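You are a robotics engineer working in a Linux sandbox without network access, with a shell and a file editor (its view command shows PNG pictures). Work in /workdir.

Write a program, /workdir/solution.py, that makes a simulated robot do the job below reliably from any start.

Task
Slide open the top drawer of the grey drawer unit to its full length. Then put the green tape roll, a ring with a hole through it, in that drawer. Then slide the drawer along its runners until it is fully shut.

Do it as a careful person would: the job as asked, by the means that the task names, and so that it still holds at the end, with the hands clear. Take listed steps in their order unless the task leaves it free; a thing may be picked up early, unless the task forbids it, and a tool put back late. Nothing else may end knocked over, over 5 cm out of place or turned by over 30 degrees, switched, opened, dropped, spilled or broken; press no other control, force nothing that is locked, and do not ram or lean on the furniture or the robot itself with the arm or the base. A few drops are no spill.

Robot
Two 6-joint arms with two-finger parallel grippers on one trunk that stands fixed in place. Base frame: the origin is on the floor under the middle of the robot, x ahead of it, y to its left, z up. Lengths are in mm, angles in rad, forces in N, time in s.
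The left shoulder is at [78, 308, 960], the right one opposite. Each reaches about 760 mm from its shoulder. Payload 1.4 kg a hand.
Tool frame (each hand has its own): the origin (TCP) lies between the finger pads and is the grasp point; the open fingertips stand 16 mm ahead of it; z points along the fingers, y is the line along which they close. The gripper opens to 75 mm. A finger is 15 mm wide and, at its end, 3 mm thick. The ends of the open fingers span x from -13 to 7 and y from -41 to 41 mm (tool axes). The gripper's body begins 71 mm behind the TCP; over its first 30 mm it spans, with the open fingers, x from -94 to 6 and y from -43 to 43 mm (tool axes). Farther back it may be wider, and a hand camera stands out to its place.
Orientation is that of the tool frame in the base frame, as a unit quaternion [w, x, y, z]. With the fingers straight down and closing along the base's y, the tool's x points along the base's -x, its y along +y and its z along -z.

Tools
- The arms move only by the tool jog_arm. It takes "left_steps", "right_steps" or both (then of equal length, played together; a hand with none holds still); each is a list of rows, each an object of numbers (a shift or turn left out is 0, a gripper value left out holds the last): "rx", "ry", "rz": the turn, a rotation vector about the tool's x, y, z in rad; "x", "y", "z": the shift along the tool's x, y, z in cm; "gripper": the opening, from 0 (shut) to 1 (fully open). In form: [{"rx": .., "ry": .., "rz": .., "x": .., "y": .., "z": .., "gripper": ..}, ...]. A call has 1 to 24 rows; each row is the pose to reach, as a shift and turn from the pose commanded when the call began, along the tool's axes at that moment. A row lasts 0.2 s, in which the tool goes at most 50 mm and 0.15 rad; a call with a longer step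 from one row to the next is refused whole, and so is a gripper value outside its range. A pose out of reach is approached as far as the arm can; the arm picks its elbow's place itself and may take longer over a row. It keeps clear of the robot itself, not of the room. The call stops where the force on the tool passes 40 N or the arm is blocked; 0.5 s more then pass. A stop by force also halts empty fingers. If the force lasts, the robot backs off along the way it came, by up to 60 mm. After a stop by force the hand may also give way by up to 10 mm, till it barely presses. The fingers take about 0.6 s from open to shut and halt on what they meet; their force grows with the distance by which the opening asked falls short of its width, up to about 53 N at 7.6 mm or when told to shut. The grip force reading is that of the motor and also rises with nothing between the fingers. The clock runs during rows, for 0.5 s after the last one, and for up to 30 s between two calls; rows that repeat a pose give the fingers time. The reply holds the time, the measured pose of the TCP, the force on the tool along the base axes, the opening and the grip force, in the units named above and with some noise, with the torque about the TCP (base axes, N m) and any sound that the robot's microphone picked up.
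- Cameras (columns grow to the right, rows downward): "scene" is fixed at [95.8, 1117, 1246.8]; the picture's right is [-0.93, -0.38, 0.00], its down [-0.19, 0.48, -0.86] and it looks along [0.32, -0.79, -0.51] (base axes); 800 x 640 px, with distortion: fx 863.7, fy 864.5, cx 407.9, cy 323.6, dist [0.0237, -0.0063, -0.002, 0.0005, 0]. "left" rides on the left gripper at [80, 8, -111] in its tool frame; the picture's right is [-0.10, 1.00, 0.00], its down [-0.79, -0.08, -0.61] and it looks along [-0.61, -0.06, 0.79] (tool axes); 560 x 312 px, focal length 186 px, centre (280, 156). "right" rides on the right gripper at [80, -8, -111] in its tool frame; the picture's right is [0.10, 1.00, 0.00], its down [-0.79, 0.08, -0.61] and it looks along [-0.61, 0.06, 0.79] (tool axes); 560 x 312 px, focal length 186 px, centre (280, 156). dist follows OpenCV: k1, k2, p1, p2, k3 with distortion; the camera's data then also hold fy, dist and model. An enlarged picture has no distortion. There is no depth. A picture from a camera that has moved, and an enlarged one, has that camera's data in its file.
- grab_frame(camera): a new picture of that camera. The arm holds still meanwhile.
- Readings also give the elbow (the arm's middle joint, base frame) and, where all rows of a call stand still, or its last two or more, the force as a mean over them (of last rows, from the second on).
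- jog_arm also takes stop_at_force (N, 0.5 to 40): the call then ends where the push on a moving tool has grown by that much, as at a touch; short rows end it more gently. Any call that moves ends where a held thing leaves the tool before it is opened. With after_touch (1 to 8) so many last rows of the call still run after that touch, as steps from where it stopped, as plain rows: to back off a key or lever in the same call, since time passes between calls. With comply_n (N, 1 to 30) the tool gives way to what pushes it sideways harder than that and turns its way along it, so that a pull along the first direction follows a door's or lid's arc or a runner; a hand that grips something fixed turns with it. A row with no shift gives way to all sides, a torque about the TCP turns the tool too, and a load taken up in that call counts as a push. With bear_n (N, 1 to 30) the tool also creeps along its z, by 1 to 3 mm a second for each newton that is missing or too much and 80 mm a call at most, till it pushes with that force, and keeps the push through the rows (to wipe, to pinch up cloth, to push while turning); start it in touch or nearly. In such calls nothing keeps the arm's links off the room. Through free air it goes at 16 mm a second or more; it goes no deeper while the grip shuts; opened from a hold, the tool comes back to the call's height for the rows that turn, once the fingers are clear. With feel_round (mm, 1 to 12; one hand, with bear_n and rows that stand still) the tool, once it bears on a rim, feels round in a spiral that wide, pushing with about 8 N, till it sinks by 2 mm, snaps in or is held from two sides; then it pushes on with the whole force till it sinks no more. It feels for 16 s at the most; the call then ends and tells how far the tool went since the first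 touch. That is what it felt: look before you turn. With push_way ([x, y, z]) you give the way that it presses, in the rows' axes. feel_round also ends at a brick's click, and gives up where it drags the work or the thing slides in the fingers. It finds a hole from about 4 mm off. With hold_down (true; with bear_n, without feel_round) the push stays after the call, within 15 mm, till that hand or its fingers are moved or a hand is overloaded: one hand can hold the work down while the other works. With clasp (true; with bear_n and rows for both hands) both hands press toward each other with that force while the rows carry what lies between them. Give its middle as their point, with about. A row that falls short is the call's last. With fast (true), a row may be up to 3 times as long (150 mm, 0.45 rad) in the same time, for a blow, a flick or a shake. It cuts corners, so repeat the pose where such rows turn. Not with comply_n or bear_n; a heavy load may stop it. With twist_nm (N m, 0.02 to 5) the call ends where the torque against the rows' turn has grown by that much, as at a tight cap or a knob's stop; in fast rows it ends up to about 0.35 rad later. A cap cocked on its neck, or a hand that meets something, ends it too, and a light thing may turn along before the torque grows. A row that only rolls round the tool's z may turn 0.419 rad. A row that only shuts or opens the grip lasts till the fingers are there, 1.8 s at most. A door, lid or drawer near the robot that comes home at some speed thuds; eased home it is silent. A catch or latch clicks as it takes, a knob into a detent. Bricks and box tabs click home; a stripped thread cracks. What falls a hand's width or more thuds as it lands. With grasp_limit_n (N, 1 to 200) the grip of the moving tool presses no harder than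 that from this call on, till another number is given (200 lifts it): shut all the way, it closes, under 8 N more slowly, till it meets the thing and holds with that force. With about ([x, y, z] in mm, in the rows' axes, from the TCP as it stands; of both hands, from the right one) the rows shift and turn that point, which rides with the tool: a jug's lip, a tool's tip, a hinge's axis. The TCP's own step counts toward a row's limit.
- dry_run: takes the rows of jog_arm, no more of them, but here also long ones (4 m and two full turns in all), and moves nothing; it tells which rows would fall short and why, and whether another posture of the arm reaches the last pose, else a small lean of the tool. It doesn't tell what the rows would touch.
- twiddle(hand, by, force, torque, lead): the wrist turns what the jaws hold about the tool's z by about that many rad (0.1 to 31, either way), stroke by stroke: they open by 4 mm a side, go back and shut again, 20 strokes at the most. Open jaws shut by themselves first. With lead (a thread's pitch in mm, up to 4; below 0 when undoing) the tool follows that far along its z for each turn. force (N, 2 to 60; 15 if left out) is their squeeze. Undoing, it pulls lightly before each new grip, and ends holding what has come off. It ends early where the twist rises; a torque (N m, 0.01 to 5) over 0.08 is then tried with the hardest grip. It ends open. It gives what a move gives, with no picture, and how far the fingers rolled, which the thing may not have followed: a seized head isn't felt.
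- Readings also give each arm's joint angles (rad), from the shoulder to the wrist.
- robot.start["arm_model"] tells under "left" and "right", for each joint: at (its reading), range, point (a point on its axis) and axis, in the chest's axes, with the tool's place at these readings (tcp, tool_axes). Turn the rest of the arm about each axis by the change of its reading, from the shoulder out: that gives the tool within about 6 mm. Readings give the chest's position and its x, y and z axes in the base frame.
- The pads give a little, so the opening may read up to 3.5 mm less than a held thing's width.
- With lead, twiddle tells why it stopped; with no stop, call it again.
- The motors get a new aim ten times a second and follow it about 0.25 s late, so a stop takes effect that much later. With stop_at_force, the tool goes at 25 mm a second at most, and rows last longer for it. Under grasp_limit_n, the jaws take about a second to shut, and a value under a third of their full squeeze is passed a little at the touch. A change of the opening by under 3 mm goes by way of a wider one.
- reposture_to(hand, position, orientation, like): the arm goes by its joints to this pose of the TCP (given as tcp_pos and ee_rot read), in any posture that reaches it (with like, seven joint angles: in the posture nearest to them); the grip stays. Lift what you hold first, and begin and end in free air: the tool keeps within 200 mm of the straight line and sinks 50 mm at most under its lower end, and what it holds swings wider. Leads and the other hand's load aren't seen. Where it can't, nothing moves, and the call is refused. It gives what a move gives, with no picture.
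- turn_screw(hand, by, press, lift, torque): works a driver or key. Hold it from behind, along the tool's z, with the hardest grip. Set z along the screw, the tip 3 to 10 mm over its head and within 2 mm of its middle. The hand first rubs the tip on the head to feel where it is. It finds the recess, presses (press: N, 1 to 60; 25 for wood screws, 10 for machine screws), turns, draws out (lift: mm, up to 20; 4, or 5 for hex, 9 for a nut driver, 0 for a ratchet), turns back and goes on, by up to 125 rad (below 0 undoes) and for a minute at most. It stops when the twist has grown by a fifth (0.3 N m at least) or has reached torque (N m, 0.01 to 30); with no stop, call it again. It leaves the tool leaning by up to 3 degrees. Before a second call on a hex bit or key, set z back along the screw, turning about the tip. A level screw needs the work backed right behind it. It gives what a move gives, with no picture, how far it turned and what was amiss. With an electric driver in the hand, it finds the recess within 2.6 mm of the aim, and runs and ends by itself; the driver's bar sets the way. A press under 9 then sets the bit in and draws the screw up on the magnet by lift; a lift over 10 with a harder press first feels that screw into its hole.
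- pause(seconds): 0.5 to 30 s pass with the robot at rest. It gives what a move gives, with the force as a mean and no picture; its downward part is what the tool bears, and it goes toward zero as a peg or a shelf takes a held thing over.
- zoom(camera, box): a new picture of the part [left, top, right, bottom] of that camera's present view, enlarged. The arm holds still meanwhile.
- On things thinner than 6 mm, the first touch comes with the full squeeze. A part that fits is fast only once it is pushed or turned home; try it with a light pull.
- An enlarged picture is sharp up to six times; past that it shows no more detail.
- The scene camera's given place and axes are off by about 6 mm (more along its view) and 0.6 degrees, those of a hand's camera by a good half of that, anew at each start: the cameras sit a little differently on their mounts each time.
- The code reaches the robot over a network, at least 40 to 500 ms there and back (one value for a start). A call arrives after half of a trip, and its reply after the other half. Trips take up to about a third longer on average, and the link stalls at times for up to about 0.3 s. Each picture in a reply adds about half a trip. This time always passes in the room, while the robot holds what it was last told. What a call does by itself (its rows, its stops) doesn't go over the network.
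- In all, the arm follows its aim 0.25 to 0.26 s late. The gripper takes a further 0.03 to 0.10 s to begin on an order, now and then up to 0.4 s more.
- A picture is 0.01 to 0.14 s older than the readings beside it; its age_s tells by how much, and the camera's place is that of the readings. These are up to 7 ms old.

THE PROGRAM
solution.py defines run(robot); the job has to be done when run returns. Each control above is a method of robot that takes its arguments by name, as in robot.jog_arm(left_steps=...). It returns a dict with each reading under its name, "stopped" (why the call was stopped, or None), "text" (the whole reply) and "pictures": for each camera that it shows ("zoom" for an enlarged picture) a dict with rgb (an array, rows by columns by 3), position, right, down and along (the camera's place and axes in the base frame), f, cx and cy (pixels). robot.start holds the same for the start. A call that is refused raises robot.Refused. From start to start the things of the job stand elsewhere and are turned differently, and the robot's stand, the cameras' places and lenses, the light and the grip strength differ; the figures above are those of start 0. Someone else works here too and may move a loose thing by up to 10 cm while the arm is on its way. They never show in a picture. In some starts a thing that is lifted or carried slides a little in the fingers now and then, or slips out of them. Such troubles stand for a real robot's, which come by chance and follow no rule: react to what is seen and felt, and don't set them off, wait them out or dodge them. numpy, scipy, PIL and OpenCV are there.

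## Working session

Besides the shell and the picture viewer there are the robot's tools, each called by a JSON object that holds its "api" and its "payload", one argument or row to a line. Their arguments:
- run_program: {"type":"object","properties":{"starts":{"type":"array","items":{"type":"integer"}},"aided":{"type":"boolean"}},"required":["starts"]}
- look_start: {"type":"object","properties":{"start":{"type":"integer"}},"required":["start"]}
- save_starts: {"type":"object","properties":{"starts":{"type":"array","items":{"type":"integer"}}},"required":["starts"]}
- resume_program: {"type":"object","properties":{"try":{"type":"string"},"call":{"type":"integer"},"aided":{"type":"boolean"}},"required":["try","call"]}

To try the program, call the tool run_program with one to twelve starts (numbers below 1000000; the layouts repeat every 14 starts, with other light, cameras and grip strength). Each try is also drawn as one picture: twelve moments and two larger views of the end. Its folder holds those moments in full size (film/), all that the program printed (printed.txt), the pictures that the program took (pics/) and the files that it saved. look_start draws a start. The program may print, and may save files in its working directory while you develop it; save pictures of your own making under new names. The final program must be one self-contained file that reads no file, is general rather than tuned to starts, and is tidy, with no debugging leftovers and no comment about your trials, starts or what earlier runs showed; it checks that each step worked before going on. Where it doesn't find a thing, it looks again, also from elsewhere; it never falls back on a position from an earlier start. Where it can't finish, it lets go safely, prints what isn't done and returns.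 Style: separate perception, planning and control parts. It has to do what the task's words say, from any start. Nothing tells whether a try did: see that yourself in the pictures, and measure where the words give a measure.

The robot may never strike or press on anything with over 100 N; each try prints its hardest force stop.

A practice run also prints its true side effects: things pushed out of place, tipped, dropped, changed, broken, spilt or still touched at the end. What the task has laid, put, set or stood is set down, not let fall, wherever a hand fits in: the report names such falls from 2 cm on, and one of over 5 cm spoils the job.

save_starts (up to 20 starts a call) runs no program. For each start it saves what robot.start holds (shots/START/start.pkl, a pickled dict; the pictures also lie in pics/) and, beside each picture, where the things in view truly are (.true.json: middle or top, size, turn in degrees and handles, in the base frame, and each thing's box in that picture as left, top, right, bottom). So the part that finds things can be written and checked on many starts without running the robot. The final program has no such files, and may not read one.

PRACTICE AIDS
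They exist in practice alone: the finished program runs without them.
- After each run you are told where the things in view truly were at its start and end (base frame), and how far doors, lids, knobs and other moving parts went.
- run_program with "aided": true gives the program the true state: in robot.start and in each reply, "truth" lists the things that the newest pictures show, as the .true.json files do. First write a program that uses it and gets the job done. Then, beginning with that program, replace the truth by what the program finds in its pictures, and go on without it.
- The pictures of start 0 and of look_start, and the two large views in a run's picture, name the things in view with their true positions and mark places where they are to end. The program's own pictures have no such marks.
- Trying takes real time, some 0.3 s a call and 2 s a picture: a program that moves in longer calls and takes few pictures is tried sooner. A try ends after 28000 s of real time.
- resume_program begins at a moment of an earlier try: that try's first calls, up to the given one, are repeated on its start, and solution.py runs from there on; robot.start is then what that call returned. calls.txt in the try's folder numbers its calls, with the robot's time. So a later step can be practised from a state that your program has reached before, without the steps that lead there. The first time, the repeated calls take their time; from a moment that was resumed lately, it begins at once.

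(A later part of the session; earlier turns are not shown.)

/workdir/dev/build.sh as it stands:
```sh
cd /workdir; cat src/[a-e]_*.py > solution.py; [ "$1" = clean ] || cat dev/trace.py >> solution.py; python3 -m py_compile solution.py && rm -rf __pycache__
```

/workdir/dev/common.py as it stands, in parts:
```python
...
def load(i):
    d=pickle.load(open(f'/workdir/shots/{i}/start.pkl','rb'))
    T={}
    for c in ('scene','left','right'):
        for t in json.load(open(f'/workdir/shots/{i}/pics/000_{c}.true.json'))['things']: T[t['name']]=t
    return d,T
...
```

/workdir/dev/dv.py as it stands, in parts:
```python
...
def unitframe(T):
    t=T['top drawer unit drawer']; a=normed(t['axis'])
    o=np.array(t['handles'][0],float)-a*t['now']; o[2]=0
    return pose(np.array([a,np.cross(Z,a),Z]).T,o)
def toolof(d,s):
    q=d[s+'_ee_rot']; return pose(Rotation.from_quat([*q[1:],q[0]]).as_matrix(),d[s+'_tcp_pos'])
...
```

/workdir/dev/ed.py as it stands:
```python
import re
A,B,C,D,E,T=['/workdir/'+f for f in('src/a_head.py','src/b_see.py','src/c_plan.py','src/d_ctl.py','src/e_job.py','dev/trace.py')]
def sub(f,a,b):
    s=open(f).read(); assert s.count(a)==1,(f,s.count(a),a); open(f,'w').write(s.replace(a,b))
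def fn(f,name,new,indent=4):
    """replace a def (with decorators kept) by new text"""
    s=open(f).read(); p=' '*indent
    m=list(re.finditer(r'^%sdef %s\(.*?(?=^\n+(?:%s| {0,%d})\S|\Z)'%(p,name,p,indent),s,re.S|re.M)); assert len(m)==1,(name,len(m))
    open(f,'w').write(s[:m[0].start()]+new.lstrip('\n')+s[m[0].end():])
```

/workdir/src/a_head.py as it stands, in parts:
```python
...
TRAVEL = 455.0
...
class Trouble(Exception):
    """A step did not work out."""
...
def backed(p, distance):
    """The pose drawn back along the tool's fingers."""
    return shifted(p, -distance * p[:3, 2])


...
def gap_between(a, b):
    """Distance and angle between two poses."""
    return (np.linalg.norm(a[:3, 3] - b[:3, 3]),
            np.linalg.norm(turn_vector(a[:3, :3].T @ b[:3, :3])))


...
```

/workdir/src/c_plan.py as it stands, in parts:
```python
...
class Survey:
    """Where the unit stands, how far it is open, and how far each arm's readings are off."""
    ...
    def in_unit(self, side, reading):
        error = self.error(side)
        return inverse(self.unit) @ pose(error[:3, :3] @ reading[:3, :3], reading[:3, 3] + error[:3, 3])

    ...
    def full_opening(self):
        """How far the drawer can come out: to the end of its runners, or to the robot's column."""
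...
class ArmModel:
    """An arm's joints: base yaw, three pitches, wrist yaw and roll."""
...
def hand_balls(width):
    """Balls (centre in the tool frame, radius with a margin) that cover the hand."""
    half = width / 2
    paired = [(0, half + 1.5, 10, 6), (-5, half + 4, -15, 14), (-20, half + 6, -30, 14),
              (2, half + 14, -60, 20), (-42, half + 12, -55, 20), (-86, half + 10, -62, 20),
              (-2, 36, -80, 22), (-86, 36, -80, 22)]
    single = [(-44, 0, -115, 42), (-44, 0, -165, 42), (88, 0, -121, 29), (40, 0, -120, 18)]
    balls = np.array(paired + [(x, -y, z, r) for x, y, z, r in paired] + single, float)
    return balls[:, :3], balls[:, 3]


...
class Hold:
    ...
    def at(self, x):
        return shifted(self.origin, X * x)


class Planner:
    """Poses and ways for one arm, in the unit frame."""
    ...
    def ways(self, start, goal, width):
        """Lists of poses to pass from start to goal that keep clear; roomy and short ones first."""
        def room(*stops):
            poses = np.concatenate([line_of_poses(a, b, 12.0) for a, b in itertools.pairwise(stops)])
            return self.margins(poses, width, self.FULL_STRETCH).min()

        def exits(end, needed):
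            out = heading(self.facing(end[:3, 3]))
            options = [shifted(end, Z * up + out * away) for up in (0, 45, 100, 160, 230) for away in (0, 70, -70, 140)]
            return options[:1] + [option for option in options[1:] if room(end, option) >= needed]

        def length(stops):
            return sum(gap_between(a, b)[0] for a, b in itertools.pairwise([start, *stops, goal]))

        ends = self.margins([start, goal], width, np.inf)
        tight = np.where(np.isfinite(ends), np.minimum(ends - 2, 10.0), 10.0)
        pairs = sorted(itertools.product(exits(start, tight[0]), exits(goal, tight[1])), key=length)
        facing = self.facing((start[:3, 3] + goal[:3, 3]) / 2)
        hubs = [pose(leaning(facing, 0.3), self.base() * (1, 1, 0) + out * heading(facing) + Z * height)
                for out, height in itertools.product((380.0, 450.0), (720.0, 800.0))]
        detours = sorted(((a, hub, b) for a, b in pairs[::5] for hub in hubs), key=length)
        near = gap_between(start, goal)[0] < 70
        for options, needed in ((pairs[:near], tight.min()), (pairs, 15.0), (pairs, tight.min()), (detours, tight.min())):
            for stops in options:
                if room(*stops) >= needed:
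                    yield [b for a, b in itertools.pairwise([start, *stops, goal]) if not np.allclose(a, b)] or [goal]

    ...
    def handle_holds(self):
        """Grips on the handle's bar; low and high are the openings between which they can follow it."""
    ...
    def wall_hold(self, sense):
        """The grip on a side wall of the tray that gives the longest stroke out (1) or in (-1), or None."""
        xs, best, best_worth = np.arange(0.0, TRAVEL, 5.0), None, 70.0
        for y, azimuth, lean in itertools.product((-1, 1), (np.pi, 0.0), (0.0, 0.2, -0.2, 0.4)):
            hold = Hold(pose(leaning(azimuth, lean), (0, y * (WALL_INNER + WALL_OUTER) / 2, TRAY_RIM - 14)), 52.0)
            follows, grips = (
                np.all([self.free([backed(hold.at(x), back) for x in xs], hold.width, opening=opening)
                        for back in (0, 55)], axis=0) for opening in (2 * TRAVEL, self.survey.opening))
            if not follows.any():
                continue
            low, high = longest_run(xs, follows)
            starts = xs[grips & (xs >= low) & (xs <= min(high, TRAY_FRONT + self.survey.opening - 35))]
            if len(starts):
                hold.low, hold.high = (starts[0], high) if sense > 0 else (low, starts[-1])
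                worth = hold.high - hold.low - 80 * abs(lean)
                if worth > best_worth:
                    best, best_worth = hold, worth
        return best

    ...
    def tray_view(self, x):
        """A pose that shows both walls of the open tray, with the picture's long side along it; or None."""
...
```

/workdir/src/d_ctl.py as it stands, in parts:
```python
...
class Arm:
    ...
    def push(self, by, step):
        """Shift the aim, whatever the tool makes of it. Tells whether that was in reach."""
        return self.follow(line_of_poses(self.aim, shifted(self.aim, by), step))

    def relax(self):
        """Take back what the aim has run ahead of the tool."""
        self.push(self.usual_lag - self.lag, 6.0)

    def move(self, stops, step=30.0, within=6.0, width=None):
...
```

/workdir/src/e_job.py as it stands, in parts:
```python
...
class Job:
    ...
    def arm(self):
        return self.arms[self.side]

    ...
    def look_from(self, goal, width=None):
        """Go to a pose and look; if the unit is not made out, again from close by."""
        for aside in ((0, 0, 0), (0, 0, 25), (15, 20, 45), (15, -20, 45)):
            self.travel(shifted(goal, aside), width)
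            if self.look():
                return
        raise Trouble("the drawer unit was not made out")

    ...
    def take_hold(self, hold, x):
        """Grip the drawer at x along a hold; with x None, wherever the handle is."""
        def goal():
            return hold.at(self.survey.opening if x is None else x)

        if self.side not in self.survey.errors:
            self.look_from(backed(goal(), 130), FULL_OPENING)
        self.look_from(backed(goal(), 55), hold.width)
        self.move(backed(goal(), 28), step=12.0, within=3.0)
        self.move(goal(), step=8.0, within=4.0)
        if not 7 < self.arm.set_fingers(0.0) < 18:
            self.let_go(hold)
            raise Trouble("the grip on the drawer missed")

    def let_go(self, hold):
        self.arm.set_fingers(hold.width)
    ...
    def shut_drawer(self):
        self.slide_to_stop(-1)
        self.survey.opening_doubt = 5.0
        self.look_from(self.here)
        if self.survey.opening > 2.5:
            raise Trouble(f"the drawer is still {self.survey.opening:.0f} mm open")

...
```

{"api": "run_program", "payload": {
  "starts": [0,2,3,6,11,12],
  "aided": true
}}

```text
start 0: the program crashed; ended at 12 s after 3 calls; force stops 0; side effects: none; picture: runs/011_start0/film.png
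truly, at the start (base frame, mm): top drawer unit drawer middle [647.0, 435.0, 503.0], slid to 0.0 (shut 0.0, open 455.0); insulating tape middle [507.0, 539.0, 609.0], turned -120.0 degrees; pliers middle [158.0, 615.0, 758.0], turned 15.0 degrees; test key middle [267.0, 755.0, 769.0], slid to -0.0 (shut 0.0, open 2.0); cell tester middle [232.0, 763.0, 759.0], turned -45.0 degrees; pencil middle [321.0, 781.0, 754.0], turned -37.0 degrees; parts scale middle [-7.0, 467.0, 759.0], turned -45.0 degrees; pen pot middle [410.0, 820.0, 799.0], turned -45.0 degrees
truly, at the end (base frame, mm): top drawer unit drawer middle [647.0, 435.0, 503.0], slid to 0.0 (shut 0.0, open 455.0); insulating tape middle [507.0, 539.0, 609.0], turned -120.0 degrees; pliers middle [158.0, 615.0, 758.0], turned 15.0 degrees; test key middle [267.0, 755.0, 769.0], slid to -0.0 (shut 0.0, open 2.0); cell tester middle [232.0, 763.0, 759.0], turned -45.0 degrees; pencil middle [321.0, 781.0, 754.0], turned -37.0 degrees; parts scale middle [-7.0, 467.0, 759.0], turned -45.0 degrees; pen pot middle [410.0, 820.0, 799.0], turned -45.0 degrees
truly, parts that move: top drawer unit drawer slides from 0 (shut) to 455 (open) mm: 0 at the start, 0 to 0 on the way, 0 at the end; test key slides from 0 (shut) to 2 (open) mm: -0 at the start, -0 to -0 on the way, -0 at the end
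Done: find the drawer unit
Traceback (most recent call last):
  File "solution.py", line 1438, in run
    try: j.run()
         ~~~~~^^
  File "solution.py", line 1363, in run
    while steps and self.attempt(*steps[0][1:]):
                    ~~~~~~~~~~~~^^^^^^^^^^^^^^^
  File "solution.py", line 1352, in attempt
    step()
    ~~~~^^
  File "solution.py", line 1217, in open_drawer
    self.slide_to_stop(1)
    ~~~~~~~~~~~~~~~~~~^^^
  File "solution.py", line 1213, in slide_to_stop
    if not any(self.stroke(sense) for _ in range(6)):
           ~~~^^^^^^^^^^^^^^^^^^^^^^^^^^^^^^^^^^^^^^
  File "solution.py", line 1213, in <genexpr>
    if not any(self.stroke(sense) for _ in range(6)):
               ~~~~~~~~~~~^^^^^^^
  File "solution.py", line 1426, in g
    try: r=f(s,*a,**k)
           ~^^^^^^^^^^
  File "solution.py", line 1203, in stroke
    self.take_hold(hold, start)
    ~~~~~~~~~~~~~~^^^^^^^^^^^^^
  File "solution.py", line 1426, in g
    try: r=f(s,*a,**k)
           ~^^^^^^^^^^
  File "solution.py", line 1146, in take_hold
    self.look_from(backed(goal(), 130), FULL_OPENING)
    ~~~~~~~~~~~~~~^^^^^^^^^^^^^^^^^^^^^^^^^^^^^^^^^^^
  File "solution.py", line 1078, in look_from
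    self.travel(shifted(goal, aside), width)
    ~~~~~~~~~~~^^^^^^^^^^^^^^^^^^^^^^^^^^^^^
  File "solution.py", line 1030, in travel
    for stops in self.planner.ways(self.here, goal, max(width or 0, self.arm.width)):
                 ~~~~~~~~~~~~~~~~~^^^^^^^^^^^^^^^^^^^^^^^^^^^^^^^^^^^^^^^^^^^^^^^^^^
  File "solution.py", line 769, in ways
    for options, needed in ((pairs[:near], tight.min()), (pairs, 15.0), (pairs, tight.min()), (detours, tight.min())):
                             ~~~~~^^^^^^^
TypeError: slice indices must be integers or None or have an __index__ method

start 2: the program crashed; ended at 13 s after 3 calls; force stops 0; side effects: none; picture: runs/011_start2/film.png
truly, at the start (base frame, mm): top drawer unit drawer middle [611.0, 400.0, 503.0], slid to 0.0 (shut 0.0, open 455.0); insulating tape middle [639.0, 550.0, 609.0], turned -12.0 degrees; pliers middle [123.0, 580.0, 758.0], turned 15.0 degrees; parts scale middle [-43.0, 431.0, 759.0], turned -45.0 degrees; cell tester middle [197.0, 728.0, 759.0], turned -45.0 degrees; pencil middle [286.0, 746.0, 754.0], turned -37.0 degrees; pen pot middle [374.0, 785.0, 799.0], turned -45.0 degrees; small cube middle [28.0, 714.0, 770.0], turned -42.0 degrees
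truly, at the end (base frame, mm): top drawer unit drawer middle [611.0, 400.0, 503.0], slid to 0.0 (shut 0.0, open 455.0); insulating tape middle [639.0, 550.0, 609.0], turned -12.0 degrees; pliers middle [123.0, 580.0, 758.0], turned 15.0 degrees; parts scale middle [-43.0, 431.0, 759.0], turned -45.0 degrees; cell tester middle [197.0, 728.0, 759.0], turned -45.0 degrees; pencil middle [286.0, 746.0, 754.0], turned -37.0 degrees; pen pot middle [374.0, 785.0, 799.0], turned -45.0 degrees; small cube middle [28.0, 714.0, 770.0], turned -42.0 degrees
truly, parts that move: top drawer unit drawer slides from 0 (shut) to 455 (open) mm: 0 at the start, 0 to 0 on the way, 0 at the end
Done: find the drawer unit
Traceback (most recent call last):
  File "solution.py", line 1438, in run
    try: j.run()
         ~~~~~^^
  File "solution.py", line 1363, in run
    while steps and self.attempt(*steps[0][1:]):
                    ~~~~~~~~~~~~^^^^^^^^^^^^^^^
  File "solution.py", line 1352, in attempt
    step()
    ~~~~^^
  File "solution.py", line 1217, in open_drawer
    self.slide_to_stop(1)
    ~~~~~~~~~~~~~~~~~~^^^
  File "solution.py", line 1213, in slide_to_stop
    if not any(self.stroke(sense) for _ in range(6)):
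           ~~~^^^^^^^^^^^^^^^^^^^^^^^^^^^^^^^^^^^^^^
  File "solution.py", line 1213, in <genexpr>
    if not any(self.stroke(sense) for _ in range(6)):
               ~~~~~~~~~~~^^^^^^^
  File "solution.py", line 1426, in g
    try: r=f(s,*a,**k)
           ~^^^^^^^^^^
  File "solution.py", line 1203, in stroke
    self.take_hold(hold, start)
    ~~~~~~~~~~~~~~^^^^^^^^^^^^^
  File "solution.py", line 1426, in g
    try: r=f(s,*a,**k)
           ~^^^^^^^^^^
  File "solution.py", line 1146, in take_hold
    self.look_from(backed(goal(), 130), FULL_OPENING)
    ~~~~~~~~~~~~~~^^^^^^^^^^^^^^^^^^^^^^^^^^^^^^^^^^^
  File "solution.py", line 1078, in look_from
    self.travel(shifted(goal, aside), width)
    ~~~~~~~~~~~^^^^^^^^^^^^^^^^^^^^^^^^^^^^^
  File "solution.py", line 1030, in travel
    for stops in self.planner.ways(self.here, goal, max(width or 0, self.arm.width)):
                 ~~~~~~~~~~~~~~~~~^^^^^^^^^^^^^^^^^^^^^^^^^^^^^^^^^^^^^^^^^^^^^^^^^^
  File "solution.py", line 769, in ways
    for options, needed in ((pairs[:near], tight.min()), (pairs, 15.0), (pairs, tight.min()), (detours, tight.min())):
                             ~~~~~^^^^^^^
TypeError: slice indices must be integers or None or have an __index__ method

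start 3: the program crashed; ended at 11 s after 3 calls; force stops 0; side effects: none; picture: runs/011_start3/film.png
truly, at the start (base frame, mm): top drawer unit drawer middle [611.0, 470.0, 503.0], slid to 0.0 (shut 0.0, open 455.0); insulating tape middle [463.0, 450.0, 609.0], turned -106.0 degrees; parts scale middle [-42.0, 502.0, 759.0], turned -45.0 degrees
truly, at the end (base frame, mm): top drawer unit drawer middle [611.0, 470.0, 503.0], slid to 0.0 (shut 0.0, open 455.0); insulating tape middle [463.0, 450.0, 609.0], turned -106.0 degrees; parts scale middle [-42.0, 502.0, 759.0], turned -45.0 degrees; pencil middle [286.0, 817.0, 754.0], turned -37.0 degrees; pen pot middle [375.0, 856.0, 799.0], turned -45.0 degrees
truly, parts that move: top drawer unit drawer slides from 0 (shut) to 455 (open) mm: 0 at the start, 0 to 0 on the way, 0 at the end
Done: find the drawer unit
Traceback (most recent call last):
  File "solution.py", line 1438, in run
    try: j.run()
         ~~~~~^^
  File "solution.py", line 1363, in run
    while steps and self.attempt(*steps[0][1:]):
                    ~~~~~~~~~~~~^^^^^^^^^^^^^^^
  File "solution.py", line 1352, in attempt
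    step()
    ~~~~^^
  File "solution.py", line 1217, in open_drawer
    self.slide_to_stop(1)
    ~~~~~~~~~~~~~~~~~~^^^
  File "solution.py", line 1213, in slide_to_stop
    if not any(self.stroke(sense) for _ in range(6)):
           ~~~^^^^^^^^^^^^^^^^^^^^^^^^^^^^^^^^^^^^^^
  File "solution.py", line 1213, in <genexpr>
    if not any(self.stroke(sense) for _ in range(6)):
               ~~~~~~~~~~~^^^^^^^
  File "solution.py", line 1426, in g
    try: r=f(s,*a,**k)
           ~^^^^^^^^^^
  File "solution.py", line 1203, in stroke
    self.take_hold(hold, start)
    ~~~~~~~~~~~~~~^^^^^^^^^^^^^
  File "solution.py", line 1426, in g
    try: r=f(s,*a,**k)
           ~^^^^^^^^^^
  File "solution.py", line 1146, in take_hold
    self.look_from(backed(goal(), 130), FULL_OPENING)
    ~~~~~~~~~~~~~~^^^^^^^^^^^^^^^^^^^^^^^^^^^^^^^^^^^
  File "solution.py", line 1078, in look_from
    self.travel(shifted(goal, aside), width)
    ~~~~~~~~~~~^^^^^^^^^^^^^^^^^^^^^^^^^^^^^
  File "solution.py", line 1030, in travel
    for stops in self.planner.ways(self.here, goal, max(width or 0, self.arm.width)):
                 ~~~~~~~~~~~~~~~~~^^^^^^^^^^^^^^^^^^^^^^^^^^^^^^^^^^^^^^^^^^^^^^^^^^
  File "solution.py", line 769, in ways
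    for options, needed in ((pairs[:near], tight.min()), (pairs, 15.0), (pairs, tight.min()), (detours, tight.min())):
                             ~~~~~^^^^^^^
TypeError: slice indices must be integers or None or have an __index__ method

start 6: the program crashed; ended at 13 s after 3 calls; force stops 0; side effects: none; picture: runs/011_start6/film.png
truly, at the start (base frame, mm): top drawer unit drawer middle [611.0, 470.0, 503.0], slid to 0.0 (shut 0.0, open 455.0); insulating tape middle [670.0, 414.0, 609.0], turned 161.0 degrees; pliers middle [123.0, 650.0, 758.0], turned 15.0 degrees
truly, at the end (base frame, mm): top drawer unit drawer middle [611.0, 470.0, 503.0], slid to 0.0 (shut 0.0, open 455.0); insulating tape middle [670.0, 414.0, 609.0], turned 161.0 degrees; pliers middle [123.0, 650.0, 758.0], turned 15.0 degrees; pencil middle [286.0, 817.0, 754.0], turned -37.0 degrees
truly, parts that move: top drawer unit drawer slides from 0 (shut) to 455 (open) mm: 0 at the start, 0 to 0 on the way, 0 at the end
Done: find the drawer unit
Traceback (most recent call last):
  File "solution.py", line 1438, in run
    try: j.run()
         ~~~~~^^
  File "solution.py", line 1363, in run
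    while steps and self.attempt(*steps[0][1:]):
                    ~~~~~~~~~~~~^^^^^^^^^^^^^^^
  File "solution.py", line 1352, in attempt
    step()
    ~~~~^^
  File "solution.py", line 1217, in open_drawer
    self.slide_to_stop(1)
    ~~~~~~~~~~~~~~~~~~^^^
  File "solution.py", line 1213, in slide_to_stop
    if not any(self.stroke(sense) for _ in range(6)):
           ~~~^^^^^^^^^^^^^^^^^^^^^^^^^^^^^^^^^^^^^^
  File "solution.py", line 1213, in <genexpr>
    if not any(self.stroke(sense) for _ in range(6)):
               ~~~~~~~~~~~^^^^^^^
  File "solution.py", line 1426, in g
    try: r=f(s,*a,**k)
           ~^^^^^^^^^^
  File "solution.py", line 1203, in stroke
    self.take_hold(hold, start)
    ~~~~~~~~~~~~~~^^^^^^^^^^^^^
  File "solution.py", line 1426, in g
    try: r=f(s,*a,**k)
           ~^^^^^^^^^^
  File "solution.py", line 1146, in take_hold
    self.look_from(backed(goal(), 130), FULL_OPENING)
    ~~~~~~~~~~~~~~^^^^^^^^^^^^^^^^^^^^^^^^^^^^^^^^^^^
  File "solution.py", line 1078, in look_from
    self.travel(shifted(goal, aside), width)
    ~~~~~~~~~~~^^^^^^^^^^^^^^^^^^^^^^^^^^^^^
  File "solution.py", line 1030, in travel
    for stops in self.planner.ways(self.here, goal, max(width or 0, self.arm.width)):
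                 ~~~~~~~~~~~~~~~~~^^^^^^^^^^^^^^^^^^^^^^^^^^^^^^^^^^^^^^^^^^^^^^^^^^
  File "solution.py", line 769, in ways
    for options, needed in ((pairs[:near], tight.min()), (pairs, 15.0), (pairs, tight.min()), (detours, tight.min())):
                             ~~~~~^^^^^^^
TypeError: slice indices must be integers or None or have an __index__ method

start 11: the program crashed; ended at 12 s after 3 calls; force stops 0; side effects: none; picture: runs/011_start11/film.png
truly, at the start (base frame, mm): top drawer unit drawer middle [647.0, 435.0, 503.0], slid to 0.0 (shut 0.0, open 455.0); insulating tape middle [695.0, 385.0, 609.0], turned -132.0 degrees; parts scale middle [-7.0, 467.0, 759.0], turned -45.0 degrees
truly, at the end (base frame, mm): top drawer unit drawer middle [647.0, 435.0, 503.0], slid to 0.0 (shut 0.0, open 455.0); insulating tape middle [695.0, 385.0, 609.0], turned -132.0 degrees; pliers middle [158.0, 615.0, 758.0], turned 15.0 degrees; parts scale middle [-7.0, 467.0, 759.0], turned -45.0 degrees
truly, parts that move: top drawer unit drawer slides from 0 (shut) to 455 (open) mm: 0 at the start, 0 to 0 on the way, 0 at the end
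Done: find the drawer unit
Traceback (most recent call last):
  File "solution.py", line 1438, in run
    try: j.run()
         ~~~~~^^
  File "solution.py", line 1363, in run
    while steps and self.attempt(*steps[0][1:]):
                    ~~~~~~~~~~~~^^^^^^^^^^^^^^^
  File "solution.py", line 1352, in attempt
    step()
    ~~~~^^
  File "solution.py", line 1217, in open_drawer
    self.slide_to_stop(1)
    ~~~~~~~~~~~~~~~~~~^^^
  File "solution.py", line 1213, in slide_to_stop
    if not any(self.stroke(sense) for _ in range(6)):
           ~~~^^^^^^^^^^^^^^^^^^^^^^^^^^^^^^^^^^^^^^
  File "solution.py", line 1213, in <genexpr>
    if not any(self.stroke(sense) for _ in range(6)):
               ~~~~~~~~~~~^^^^^^^
  File "solution.py", line 1426, in g
    try: r=f(s,*a,**k)
           ~^^^^^^^^^^
  File "solution.py", line 1203, in stroke
    self.take_hold(hold, start)
    ~~~~~~~~~~~~~~^^^^^^^^^^^^^
  File "solution.py", line 1426, in g
    try: r=f(s,*a,**k)
           ~^^^^^^^^^^
  File "solution.py", line 1146, in take_hold
    self.look_from(backed(goal(), 130), FULL_OPENING)
    ~~~~~~~~~~~~~~^^^^^^^^^^^^^^^^^^^^^^^^^^^^^^^^^^^
  File "solution.py", line 1078, in look_from
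    self.travel(shifted(goal, aside), width)
    ~~~~~~~~~~~^^^^^^^^^^^^^^^^^^^^^^^^^^^^^
  File "solution.py", line 1030, in travel
    for stops in self.planner.ways(self.here, goal, max(width or 0, self.arm.width)):
                 ~~~~~~~~~~~~~~~~~^^^^^^^^^^^^^^^^^^^^^^^^^^^^^^^^^^^^^^^^^^^^^^^^^^
  File "solution.py", line 769, in ways
    for options, needed in ((pairs[:near], tight.min()), (pairs, 15.0), (pairs, tight.min()), (detours, tight.min())):
                             ~~~~~^^^^^^^
TypeError: slice indices must be integers or None or have an __index__ method

start 12: the program crashed; ended at 11 s after 3 calls; force stops 0; side effects: none; picture: runs/011_start12/film.png
truly, at the start (base frame, mm): top drawer unit drawer middle [815.0, -100.0, 503.0], slid to 0.0 (shut 0.0, open 455.0); insulating tape middle [708.0, -76.0, 609.0], turned 62.0 degrees; parts scale tare button middle [289.0, 330.0, 769.0], slid to -0.0 (shut 0.0, open 2.0); parts scale middle [375.0, 385.0, 759.0], turned -90.0 degrees; pliers middle [597.0, 373.0, 758.0], turned -30.0 degrees
truly, at the end (base frame, mm): top drawer unit drawer middle [815.0, -100.0, 503.0], slid to 0.0 (shut 0.0, open 455.0); insulating tape middle [708.0, -76.0, 609.0], turned 62.0 degrees; parts scale tare button middle [289.0, 330.0, 769.0], slid to -0.0 (shut 0.0, open 2.0); parts scale middle [375.0, 385.0, 759.0], turned -90.0 degrees; pliers middle [597.0, 373.0, 758.0], turned -30.0 degrees
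truly, parts that move: top drawer unit drawer slides from 0 (shut) to 455 (open) mm: 0 at the start, 0 to 0 on the way, 0 at the end; parts scale tare button slides from 0 (shut) to 2 (open) mm: -0 at the start, -0 to -0 on the way, -0 at the end
Done: find the drawer unit
Traceback (most recent call last):
  File "solution.py", line 1438, in run
    try: j.run()
         ~~~~~^^
  File "solution.py", line 1363, in run
    while steps and self.attempt(*steps[0][1:]):
                    ~~~~~~~~~~~~^^^^^^^^^^^^^^^
  File "solution.py", line 1352, in attempt
    step()
    ~~~~^^
  File "solution.py", line 1217, in open_drawer
    self.slide_to_stop(1)
    ~~~~~~~~~~~~~~~~~~^^^
  File "solution.py", line 1213, in slide_to_stop
    if not any(self.stroke(sense) for _ in range(6)):
           ~~~^^^^^^^^^^^^^^^^^^^^^^^^^^^^^^^^^^^^^^
  File "solution.py", line 1213, in <genexpr>
    if not any(self.stroke(sense) for _ in range(6)):
               ~~~~~~~~~~~^^^^^^^
  File "solution.py", line 1426, in g
    try: r=f(s,*a,**k)
           ~^^^^^^^^^^
  File "solution.py", line 1203, in stroke
    self.take_hold(hold, start)
    ~~~~~~~~~~~~~~^^^^^^^^^^^^^
  File "solution.py", line 1426, in g
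    try: r=f(s,*a,**k)
           ~^^^^^^^^^^
  File "solution.py", line 1146, in take_hold
    self.look_from(backed(goal(), 130), FULL_OPENING)
    ~~~~~~~~~~~~~~^^^^^^^^^^^^^^^^^^^^^^^^^^^^^^^^^^^
  File "solution.py", line 1078, in look_from
    self.travel(shifted(goal, aside), width)
    ~~~~~~~~~~~^^^^^^^^^^^^^^^^^^^^^^^^^^^^^
  File "solution.py", line 1030, in travel
    for stops in self.planner.ways(self.here, goal, max(width or 0, self.arm.width)):
                 ~~~~~~~~~~~~~~~~~^^^^^^^^^^^^^^^^^^^^^^^^^^^^^^^^^^^^^^^^^^^^^^^^^^
  File "solution.py", line 769, in ways
    for options, needed in ((pairs[:near], tight.min()), (pairs, 15.0), (pairs, tight.min()), (detours, tight.min())):
                             ~~~~~^^^^^^^
TypeError: slice indices must be integers or None or have an __index__ method
```

```bash
cd /workdir/dev && python3 - <<'EOF'
from ed import *
sub(C,'''        near = gap_between(start, goal)[0] < 70
        for options, needed in ((pairs[:near], tight.min()), (pairs, 15.0), (pairs, tight.min()), (detours, tight.min())):
''','''        direct = pairs[:1] if gap_between(start, goal)[0] < 70 else []
        for options, needed in ((direct, tight.min()), (pairs, 15.0), (pairs, tight.min()), (detours, tight.min())):
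''')
EOF
cat > t5.py <<'EOF'
from dv import *
for i in [int(x) for x in sys.argv[1:]] or (0,2,3,7,9):
    d,T=load(i); U=unitframe(T); sv=Survey(); sv.unit=U; full=sv.full_opening()
    s='left' if abs(U[1,0])>.3 else 'right'
    P=Planner(s,ArmModel(d['arm_model'][s],np.array(d['chest position'])),sv)
    home=sv.in_unit(s,toolof(d,s))
    h=max([h for h in P.handle_holds() if h.low<=-10],key=lambda h:h.high)
    def go(name,a,b,w):
        t=time.time(); st=next(P.ways(a,b,w),None); t=time.time()-t
        print(i,name,a[:3,3].round(),None if st is None else [p[:3,3].round() for p in st],'%.2f'%t)
    go('home-handle',home,backed(h.at(0),130),75)
    sv.opening=h.high-25; w=P.wall_hold(1)
    go('handle-wall',backed(h.at(sv.opening),50),backed(w.at(w.low),55),52)
    sv.opening=full; tv=P.tray_view(200)
    go('wall-tv',backed(w.at(w.high-20),50),tv,52)
    w=P.wall_hold(-1)
    go('tv-wall',tv,backed(w.at(w.high),55),52)
    sv.opening=h.high-25
    go('wall-handle',backed(w.at(w.low+20),50),backed(h.at(sv.opening),55),52)
    sv.opening=0
    go('handle-home',backed(h.at(0),50),home,75)
EOF
python3 t5.py | sed 's/array//g; s/  */ /g'; sh build.sh
```

```text
0 home-handle [ -31. -214. 807.] [([ 44., -0., 638.])] 0.34
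0 handle-wall [287. -0. 563.] [([291., 70., 608.]), ([ 79., -172., 635.]), ([ 79., -172., 590.])] 0.28
0 wall-tv [ 225. -172. 585.] [([185., -38., 585.]), ([200., -51., 723.])] 0.16
0 tv-wall [200. -51. 723.] [([220., -34., 590.]), ([ 244., -172., 590.])] 0.17
0 wall-handle [ 100. -172. 585.] [([ 100., -172., 630.]), ([293., 70., 613.]), ([289., -0., 568.])] 0.18
0 handle-home [ 17. -0. 563.] [([ 17., -0., 608.]), ([ -31., -214., 807.])] 0.21
2 home-handle [ -13. -246. 816.] [([ -79., -225., 816.]), ([ 44., -0., 638.])] 0.37
2 handle-wall [237. -0. 563.] [([241., 70., 608.]), ([ 31., -121., 635.]), ([ 79., -172., 590.])] 0.27
2 wall-tv [ 175. -172. 585.] [([135., -38., 585.]), ([195., 18., 723.]), ([200., -51., 723.])] 0.18
2 tv-wall [200. -51. 723.] [([195., 18., 723.]), ([171., -34., 590.]), ([ 194., -172., 590.])] 0.14
2 wall-handle [ 100. -172. 585.] [([ 56., -118., 630.]), ([243., 70., 613.]), ([239., -0., 568.])] 0.14
2 handle-home [ 17. -0. 563.] [([ 17., -0., 608.]), ([ -79., -225., 816.]), ([ -13., -246., 816.])] 0.22
3 home-handle [ 25. -187. 813.] [([ 44., -0., 638.])] 0.47
3 handle-wall [247. -0. 563.] [([241., 70., 608.]), ([ 95., 108., 635.]), ([ 66., 172., 590.])] 0.19
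3 wall-tv [400. 172. 585.] [([420., 239., 685.]), ([179., 15., 723.]), ([200., -51., 723.])] 0.27
3 tv-wall [200. -51. 723.] [([157., 82., 723.]), ([351., 172., 587.])] 0.23
3 wall-handle [ 44. 172. 582.] [([ 76., 110., 627.]), ([243., 70., 613.]), ([249., -0., 568.])] 0.14
3 handle-home [ 17. -0. 563.] [([ 17., -0., 608.]), ([ 25., -187., 813.])] 0.24
7 home-handle [132. 229. 798.] [([ 65., -0., 629.])] 0.35
7 handle-wall [155. -0. 559.] [([155., -0., 604.]), ([ 26., 172., 632.]), ([ 26., 172., 587.])] 0.23
7 wall-tv [214. 172. 582.] [([200., 51., 723.])] 0.29
7 tv-wall [200. 51. 723.] [([209., 102., 591.]), ([330., 172., 591.])] 0.16
7 wall-handle [ 90. 172. 586.] [([159., 186., 586.]), ([158., -0., 564.])] 0.32
7 handle-home [ 25. -0. 559.] [([132., 229., 798.])] 0.23
9 home-handle [198. 92. 901.] [([ 75., -0., 622.])] 0.32
9 handle-wall [194. -0. 557.] [([131., 176., 635.]), ([ 61., 172., 590.])] 0.22
9 wall-tv [310. 172. 585.] [([241., 162., 630.]), ([200., 51., 723.])] 0.20
9 tv-wall [200. 51. 723.] [([281., 160., 591.]), ([350., 172., 591.])] 0.15
9 wall-handle [ 95. 172. 586.] [([ 95., 172., 631.]), ([197., -0., 606.]), ([197., -0., 561.])] 0.20
9 handle-home [ 29. -0. 557.] [([198., 92., 901.])] 0.16
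```

{"api": "run_program", "payload": {
  "starts": [3],
  "aided": true
}}

```text
start 3: the program ran to its end; ended at 163 s after 100 calls; force stops 0; side effects: none; picture: runs/012_start3/film.png
truly, at the start (base frame, mm): top drawer unit drawer middle [611.0, 470.0, 503.0], slid to 0.0 (shut 0.0, open 455.0); insulating tape middle [463.0, 450.0, 609.0], turned -106.0 degrees; parts scale middle [-42.0, 502.0, 759.0], turned -45.0 degrees
truly, at the end (base frame, mm): top drawer unit drawer middle [611.0, 470.0, 503.0], slid to -0.0 (shut 0.0, open 455.0); insulating tape middle [724.0, 518.0, 500.0], turned -106.0 degrees; parts scale middle [-42.0, 502.0, 759.0], turned -45.0 degrees; pencil middle [286.0, 817.0, 754.0], turned -37.0 degrees; pen pot middle [375.0, 856.0, 799.0], turned -45.0 degrees
truly, parts that move: top drawer unit drawer slides from 0 (shut) to 455 (open) mm: 0 at the start, 0 to 434.5 on the way, -0 at the end; middle drawer unit drawer slides from 0 (shut) to 455 (open) mm: 0 at the start, 0 to 0 on the way, 0 at the end
Done: find the drawer unit
  the drawer's front is against the robot's column, about 440 of 455 mm out
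Done: open the top drawer fully
Done: put the green tape roll in the drawer
Done: shut the drawer
```

```bash
cd /workdir; cat runs/012_start3/trace.txt
```

```text
>> stroke 1
>> choose_hold 1
3 t11 r 7 [505.1 241.2 997. ] lag [3.9 -1.9 2.8] [-0.3 -0.2 -0.1] F [-2 1 0] w 74.8 
 left -25.0 245.0 [0. 0. 516.] [-0.34, 0.0, -0.94] [0.0, -1.0, -0.0] (None,)
>> take_hold
5 t14 l 9 [45.7 -2.2 640.4] lag [-1.3 2.2 -2.2] [-0.5 0.1 0.6] F [1 -3 4] w 74.9 
6 FIT score 102 share 0.72 open 0.0 true 0.0 chg [4.5 0.7 2. ] [3.5 -10.7 0. 0. ] yaw -134.7 mount [-2.2 2.4 0.3]
8 t17 l 4 [20.2 2.6 570.5] lag [-1.7 -2. -3.5] [-0.3 0.1 0. ] F [3 -2 5] w 38.0 
9 FIT score 97 share 0.66 open 0.1 true 0.0 chg [0.9 0.2 -0.2] [0.9 -1.6 -2.7 0.1] yaw -136.5 mount [-2.2 2.4 0.3]
10 t19 l 3 [8.5 1.1 540.9] lag [-0.5 -3.1 -2.1] [0. 0.7 0.2] F [4 -3 6] w 38.0 
11 t21 l 4 [-0.6 -0.4 516.9] lag [0.2 -2.7 -3. ] [0. 0.5 0.1] F [2 -4 4] w 38.0 
12 t22 l 1 [1.2 -1. 516. ] lag [-1.6 -2.1 -2.1] [-0.3 0.4 0. ] F [2 -1 3] w 11.8 
>> slide 1 244.91
13 t27 l 23 [34.4 1.1 515.7] lag [20.2 -4.1 -1.8] [4.5 0.8 -0.1] F [-6 0 0] w 11.8 
14 t31 l 20 [226.5 4.9 519.9] lag [19.6 -8. -6. ] [5.4 1.3 -0.4] F [-6 1 1] w 11.8 
15 t33 l 4 [223.6 5.1 519.5] lag [2.4 -1.7 -1.7] [2.5 0.6 -0.2] F [3 1 1] w 11.8 
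16 t34 l 1 [226.4 4.4 518.1] lag [-0.4 -1. -0.3] [0.5 0.4 0.3] F [1 0 0] w 37.8 
17 t35 l 4 [241. 0.1 561.9] lag [2.1 3.3 2.9] [0.3 -0.3 -0.2] F [-1 2 -4] w 37.8 
>> stroke 1
>> choose_hold 1
 left 110.0 410.0 [0. 172. 536.] [-0.2, 0.0, -0.98] [0.98, -0.0, -0.2] (np.float64(110.0),)
>> take_hold 110.0
19 t41 l 22 [120.8 175.4 594.1] lag [0.5 -3.5 -4.8] [-0.5 0.2 -0.4] F [-1 4 0] w 51.7 
20 FIT score 112 share 0.75 open 228.5 true 226.4 chg [-0.9 -0.2 0.2] [11.1 1.8 8.9 3.2] yaw -136.8 mount [-2.2 2.4 0.3]
21 t44 l 4 [117.3 170.4 563.4] lag [-1.3 -1.9 -4.7] [0.1 0.2 0.2] F [5 -9 7] w 51.7 
22 t45 l 4 [109.2 174.4 536. ] lag [-0.5 -4.3 -4.7] [-0.4 0.3 0.3] F [3 -5 4] w 51.7 
23 t46 l 1 [109.3 172.1 536. ] lag [-0.6 -2. -4.7] [0.2 0.3 -0.2] F [2 -7 6] w 12.2 
>> slide 1 300.0
24 t51 l 19 [280.9 173.9 537.8] lag [13.5 -3.8 -6.5] [-0.5 2. -0.5] F [-4 -3 4] w 12.1 
25 t52 l 5 [290.5 174. 537.8] lag [15.9 -3.8 -6.5] [-0.5 2. -0.5] F [-5 -8 8] w 12.1 
26 t54 l 5 [301.6 174.1 537.9] lag [16.8 -4. -6.6] [-0.5 2.1 -0.4] F [-6 -7 7] w 11.9 
27 t56 l 5 [313.2 174.5 538.2] lag [17.3 -4.4 -6.9] [-0.6 2.2 -0.4] F [-5 -5 4] w 12.0 
28 t57 l 5 [319.6 174.6 538.7] lag [22.8 -4.5 -7.4] [-0.4 2.5 -0.4] F [-8 -4 5] w 12.0 
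29 t59 l 5 [320.4 174.5 538.5] lag [34. -4.4 -7.2] [-0.2 4.2 -0.4] F [-10 -8 7] w 12.0 
30 t60 l 5 [321.2 174.5 538.5] lag [45.2 -4.4 -7.2] [-0. 6.2 -0.3] F [-12 -4 6] w 12.0 
31 t62 l 5 [322.3 174.5 538.5] lag [56.1 -4.4 -7.2] [0.2 8.3 -0.2] F [-14 -5 3] w 12.4 
32 t64 l 10 [316.2 174.9 538.1] lag [5.9 -2.7 -2.9] [-0.6 4.4 -0.2] F [3 0 1] w 12.3 
33 t65 l 1 [324.2 171.3 536.4] lag [-2.1 1. -1.2] [-0.1 0.6 -0. ] F [1 -6 4] w 51.5 
34 t67 l 4 [330.5 168.8 578.2] lag [1.5 3.5 6. ] [0.3 0.5 -0.3] F [1 7 -6] w 51.5 
>> look_into_drawer 0.55
36 t72 l 20 [206. -53.2 721.6] lag [-0.3 1.3 0.6] [-0.2 -0.7 -0.1] F [-2 3 -4] w 0.1 
37 FIT score 142 share 0.72 open 443.3 true 434.5 chg [-0.7 -0.4 0.9] [-5.4 -0.7 -6.7 1.7] yaw -136.1 mount [-2.2 2.4 0.3]
>> look_into_drawer 0.25
39 t75 l 4 [94.6 -49.7 724.4] lag [-0.7 -1.6 -1.9] [0. 0.8 0.3] F [2 -2 3] w 0.1 
40 FIT score 155 share 0.79 open 443.5 true 434.5 chg [0.1 0.9 -0.2] [-1.5 2.8 -0.3 0.3] yaw -136.3 mount [-2.2 2.4 0.3]
>> locate_tape
41 TAPE (([-122.3, -90.4, 608.9]), [0.05, -0.01, 1.0]) true (([-121.6, -90.5, 609. ]), 0) (([64.3, -60.1, 500. ]), 0)
>> pick
 grasp left [-120.9 -91. 620. ] lean 0 az 157
43 t81 l 12 [-122.3 -91.8 693.4] lag [1.3 0.3 -4.1] [0.4 0.3 -0.4] F [8 -3 2] w 74.6 
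44 FIT score 63 share 0.80 open 439.9 true 434.5 chg [-0.4 0.7 -0.2] [-8.2 -1.5 -2.8 0. ] yaw -136.3 mount [-2. 2.5 0.1]
45 TAPE (([-120.2, -93.3, 608.6]), [0.08, -0.09, 0.99]) true (([-121.6, -90.5, 609. ]), 0)
46 t84 l 6 [-122.5 -93.2 650. ] lag [5.1 -0.4 -7. ] [0.5 0.9 -0.4] F [-1 0 2] w 74.6 
47 t85 l 1 [-119. -93.8 646.2] lag [5.3 -0.4 -6. ] [0.6 0.8 -0.4] F [-2 1 2] w 74.6 
48 TAPE (([-120.1, -91.7, 607.3]), [0.07, -0.06, 1.0]) true (([-121.6, -90.5, 609. ]), 0)
49 t86 l 4 [-115.3 -95.8 616.1] lag [1.8 3. -4.4] [0.6 0.1 -0.3] F [5 -2 3] w 74.6 
50 t87 l 1 [-121.1 -91.8 617.2] lag [4.1 2.5 -3.8] [0.6 0.6 -0.1] F [6 -4 3] w 74.6 
51 t88 l 1 [-118.9 -91.9 616.3] lag [4. 2.1 -2.4] [0.5 0.6 -0.1] F [-2 0 -1] w 74.6 
52 TAPE (([-120.8, -92.1, 607.1]), [0.06, -0.05, 1.0]) true (([-121.6, -90.5, 609. ]), 0)
53 t90 l 1 [-118.4 -91.6 616.2] lag [3.5 1.9 -2.3] [0.4 0.5 -0.1] F [2 -2 1] w 60.8 
54 t91 l 5 [-113.4 -92.8 630.8] lag [-1.5 3.1 7.1] [0.4 -0.4 -0.2] F [-5 2 -3] w 60.8 
55 t92 l 3 [-113.8 -92.7 638.3] lag [-6. 4.1 9. ] [0.4 -1.2 -0.2] F [-3 2 -4] w 60.8 
56 HELD (([-1.3, 1.3, 8.3]), [0.06, 0.02, -1.0]) guess [-1.5 0. 9.2] [0.07, 0.03, -1.0]
>> lay_in_drawer
 set_down left [84.7 48.7 509.7] lean 0 az 157
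57 t98 l 22 [82.6 49.3 540.1] lag [2. 0.9 -4.6] [0.5 -0.1 -0.3] F [2 -6 5] w 60.8 
58 HELD (([-2.3, -0.5, 10.8]), [0.09, 0.04, -1.0]) guess [-1.3 1.3 8.3] [0.06, 0.02, -1.0]
59 FIT score 70 share 0.84 open 439.9 true 434.5 chg [-0.2 -1. -0.1] [9.9 2.2 4.5 0. ] yaw -136.0 mount [-2. 2.5 0.1]
60 t101 l 3 [86.9 53.8 524.2] lag [-0.2 -4.2 -4.1] [-0.3 0.4 -0.2] F [1 0 2] w 60.8 
61 t101 l 1 [85.9 46.3 522.4] lag [-1.4 -1.8 -1.7] [-0.1 0. 0.1] F [-1 3 -1] w 60.8 
>> lower_onto 490.0
62 t103 l 3 [86.5 45.1 513.3] lag [-1.9 -0.6 -3.7] [-0.1 0.1 -0. ] F [2 -3 3] w 60.8 
63 t104 l 1 [86.2 45.1 512.9] lag [-1.7 -0.6 -3.3] [-0.1 0.1 0.1] F [2 -2 3] w 75.0 
64 t106 l 8 [89.8 41.6 575.4] lag [-4.3 3.7 5.6] [0. -0.2 -0. ] F [-1 2 -4] w 75.0 
>> locate_tape
65 TAPE (([83.6, 47.6, 497.3]), [0.23, -0.14, 0.96]) true (([79.9, 46. , 500. ]), 0) (([64.3, -60.1, 500. ]), 0)
>> stroke -1
>> choose_hold -1
 left 60.0 330.0 [0. 172. 536.] [0.0, 0.0, -1.0] [-1.0, 0.0, -0.0] (np.float64(330.0),)
>> take_hold 330.0
67 t113 l 24 [293.2 157.1 593.8] lag [0.4 -2.2 -3.9] [0.4 0.1 0.5] F [0 -5 3] w 52.1 
68 t115 l 4 [327.9 174.7 595.7] lag [0.4 -1.5 -4.3] [0.5 -0.1 0.4] F [-2 -7 5] w 52.1 
69 FIT score 76 share 0.85 open 439.7 true 434.5 chg [-0.2 -2.4 0.5] [7.4 -7.9 -0.9 -0.2] yaw -136.0 mount [-2. 2.4 0.2]
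70 t117 l 3 [331. 169.8 564.1] lag [-0.6 0.7 -4.4] [0.1 0.2 0.2] F [-2 -7 5] w 52.1 
71 t118 l 4 [330.3 173.1 541.2] lag [-0.9 -0.5 -9.7] [0.1 0. 0.1] F [-1 -6 7] w 52.2 
72 t119 l 1 [329.6 175.1 541. ] lag [-0.4 -3.5 -14.7] [0.1 -0.2 0.1] F [-4 -10 14] w 52.0 
73 t120 l 1 [329.7 175.2 540.9] lag [-0.2 -6.5 -19.2] [0.2 -0.3 0.1] F [-2 -5 10] w 52.1 
74 t120 l 1 [330.6 175.4 541.2] lag [-0.8 -9.2 -23.4] [0.2 -0.3 0. ] F [1 -2 8] w 51.8 
75 t122 l 1 [328. 172.6 539.3] lag [1.8 -6.4 -21.5] [-0.4 -0.5 0.4] F [-2 -8 13] w 11.9 
>> slide -1 270.0
76 t127 l 24 [104.5 170. 535.7] lag [-7.7 -3.8 -17.9] [-0.9 0.8 0.1] F [5 -7 12] w 11.9 
77 t128 l 4 [65.9 170.3 534.9] lag [-8. -4.1 -17.1] [-1. 1.1 0.2] F [8 -14 16] w 11.9 
78 t129 l 2 [66.6 170.4 535.5] lag [-1.5 -2.5 -9.1] [-0.3 0.9 0.2] F [0 3 3] w 11.8 
79 t130 l 1 [63.6 171.9 534.6] lag [1.4 -4. -8.2] [0.5 -0.2 0.1] F [0 0 2] w 52.0 
80 t132 l 4 [65.3 164.1 570.3] lag [-0.2 3.8 6.1] [-0.1 -0. 0.1] F [0 2 -3] w 52.0 
81 t133 l 2 [66.6 166.6 581.9] lag [-3.2 9.1 8.8] [-1. 0.3 -0.1] F [-1 3 -3] w 52.0 
>> stroke -1
>> choose_hold -1
 left -25.0 270.0 [0. 0. 516.] [-0.34, 0.0, -0.94] [0.0, -1.0, -0.0] (None,)
>> take_hold
83 t139 l 23 [192.6 5.3 566.5] lag [2.2 -4.2 -2.1] [-0.4 0.7 0.2] F [0 1 -1] w 38.0 
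84 t140 l 1 [198.1 -3.9 565.8] lag [0.6 -0.3 -0.3] [-0.5 0.2 0. ] F [-1 1 -3] w 38.0 
85 FIT score 92 share 0.78 open 181.4 true 173.0 chg [1.1 1.5 -0. ] [0.5 0.3 -3.2 3.8] yaw -135.5 mount [-2. 2.4 0.2]
86 t142 l 2 [191.5 1.5 544.7] lag [0.1 -1.8 -2.7] [0.4 0.8 0.2] F [0 -1 3] w 38.0 
87 t144 l 4 [182.3 -1.2 516.1] lag [-0.8 -0.6 -2.8] [0.3 0.3 -0. ] F [1 -1 2] w 38.0 
88 t144 l 1 [181.3 -0.5 516.6] lag [0.2 -1.3 -3.3] [0.4 0.3 0.1] F [2 -1 3] w 11.8 
>> slide -1 256.42
89 t148 l 16 [37.7 -1.9 514. ] lag [-12.6 0.1 -0.7] [-2.3 0.2 0.4] F [5 -4 6] w 11.8 
90 t150 l 5 [25.4 -1.9 513.9] lag [-12.3 0.1 -0.6] [-2.6 0. 0.6] F [4 -1 4] w 11.8 
91 t151 l 5 [10.8 -1.6 514. ] lag [-9.7 -0.2 -0.7] [-1.9 0.3 0.5] F [3 -1 5] w 11.8 ['heard: click']
92 t153 l 5 [10. -2.1 513.7] lag [-16.9 0.3 -0.4] [-2.7 -0. 0.5] F [8 -2 7] w 11.8 
93 t154 l 3 [11.9 -0.5 513.9] lag [-2.6 -1.9 -2.8] [-1.4 0.3 0.3] F [0 3 2] w 11.8 
94 t155 l 1 [9.6 0.4 514.3] lag [-0.2 -2.8 -3.2] [-0.6 0.3 0.4] F [0 0 2] w 37.8 
95 t156 l 4 [28.4 -5.1 553.7] lag [-1.9 2.7 4.4] [-0.6 -0.1 -0.5] F [-2 2 -3] w 37.8 
97 t158 l 1 [28.9 -5.1 553.7] lag [-2.5 2.7 4.4] [-0.6 -0.1 -0.5] F [-2 1 -3] w 37.8 
98 FIT score 97 share 0.67 open 1.7 true -0.0 chg [0.3 1.1 -0.4] [-10.2 2.6 1.6 -9.1] yaw -135.5 mount [-2. 2.4 0.2]
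>> clear_hand
100 t163 l 14 [30. -187.1 807.9] lag [-2.3 0.7 4.3] [-0.1 -0.5 -0.5] F [-1 2 -2] w 74.5 
cpu 30.321313056
```

```bash
cd /workdir/dev && python3 - <<'EOF'
from ed import *
sub(C,"for opening in (2 * TRAVEL, self.survey.opening))","for opening in (2 * TRAVEL, self.survey.opening - 15))")
sub(C,"(-20, half + 6, -30, 14),\n","(-20, half + 6, -30, 14), (-32, half + 6, -38, 14),\n")
sub(D,'''        self.push(self.usual_lag - self.lag, 6.0)
''','''        if np.linalg.norm(self.usual_lag - self.lag) > 8:
            self.push(self.usual_lag - self.lag, 6.0)
''')
sub(E,'''            raise Trouble("the grip on the drawer missed")
''','''            raise Trouble("the grip on the drawer missed")
        self.arm.relax()
''')
sub(E,'''        self.survey.opening_doubt = 5.0
        self.look_from(self.here)
        if self.survey.opening > 2.5:
''','''        self.survey.opening, self.survey.opening_doubt = 0.0, 8.0
        self.look_from(self.here)
        if self.survey.opening > 3:
''')
EOF
sh build.sh; cat > /workdir/dev/show.sh <<'EOF'
# compact digest of traces: troubles, messages, fits
for d in "$@"; do echo "=== $d"; grep -E "^!!|\['|\[\"|dry|FIT None|stopped|blocked" $d/trace.txt | grep -v "heard: click'\]$" | cut -c1-260; grep FIT $d/trace.txt | awk '{printf "%s:%s/%s(%+.0f) ",$1,$4,$6,$8-$10} END{print ""}'; tail -1 $d/trace.txt; done
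EOF
```

```text
(no output)
```

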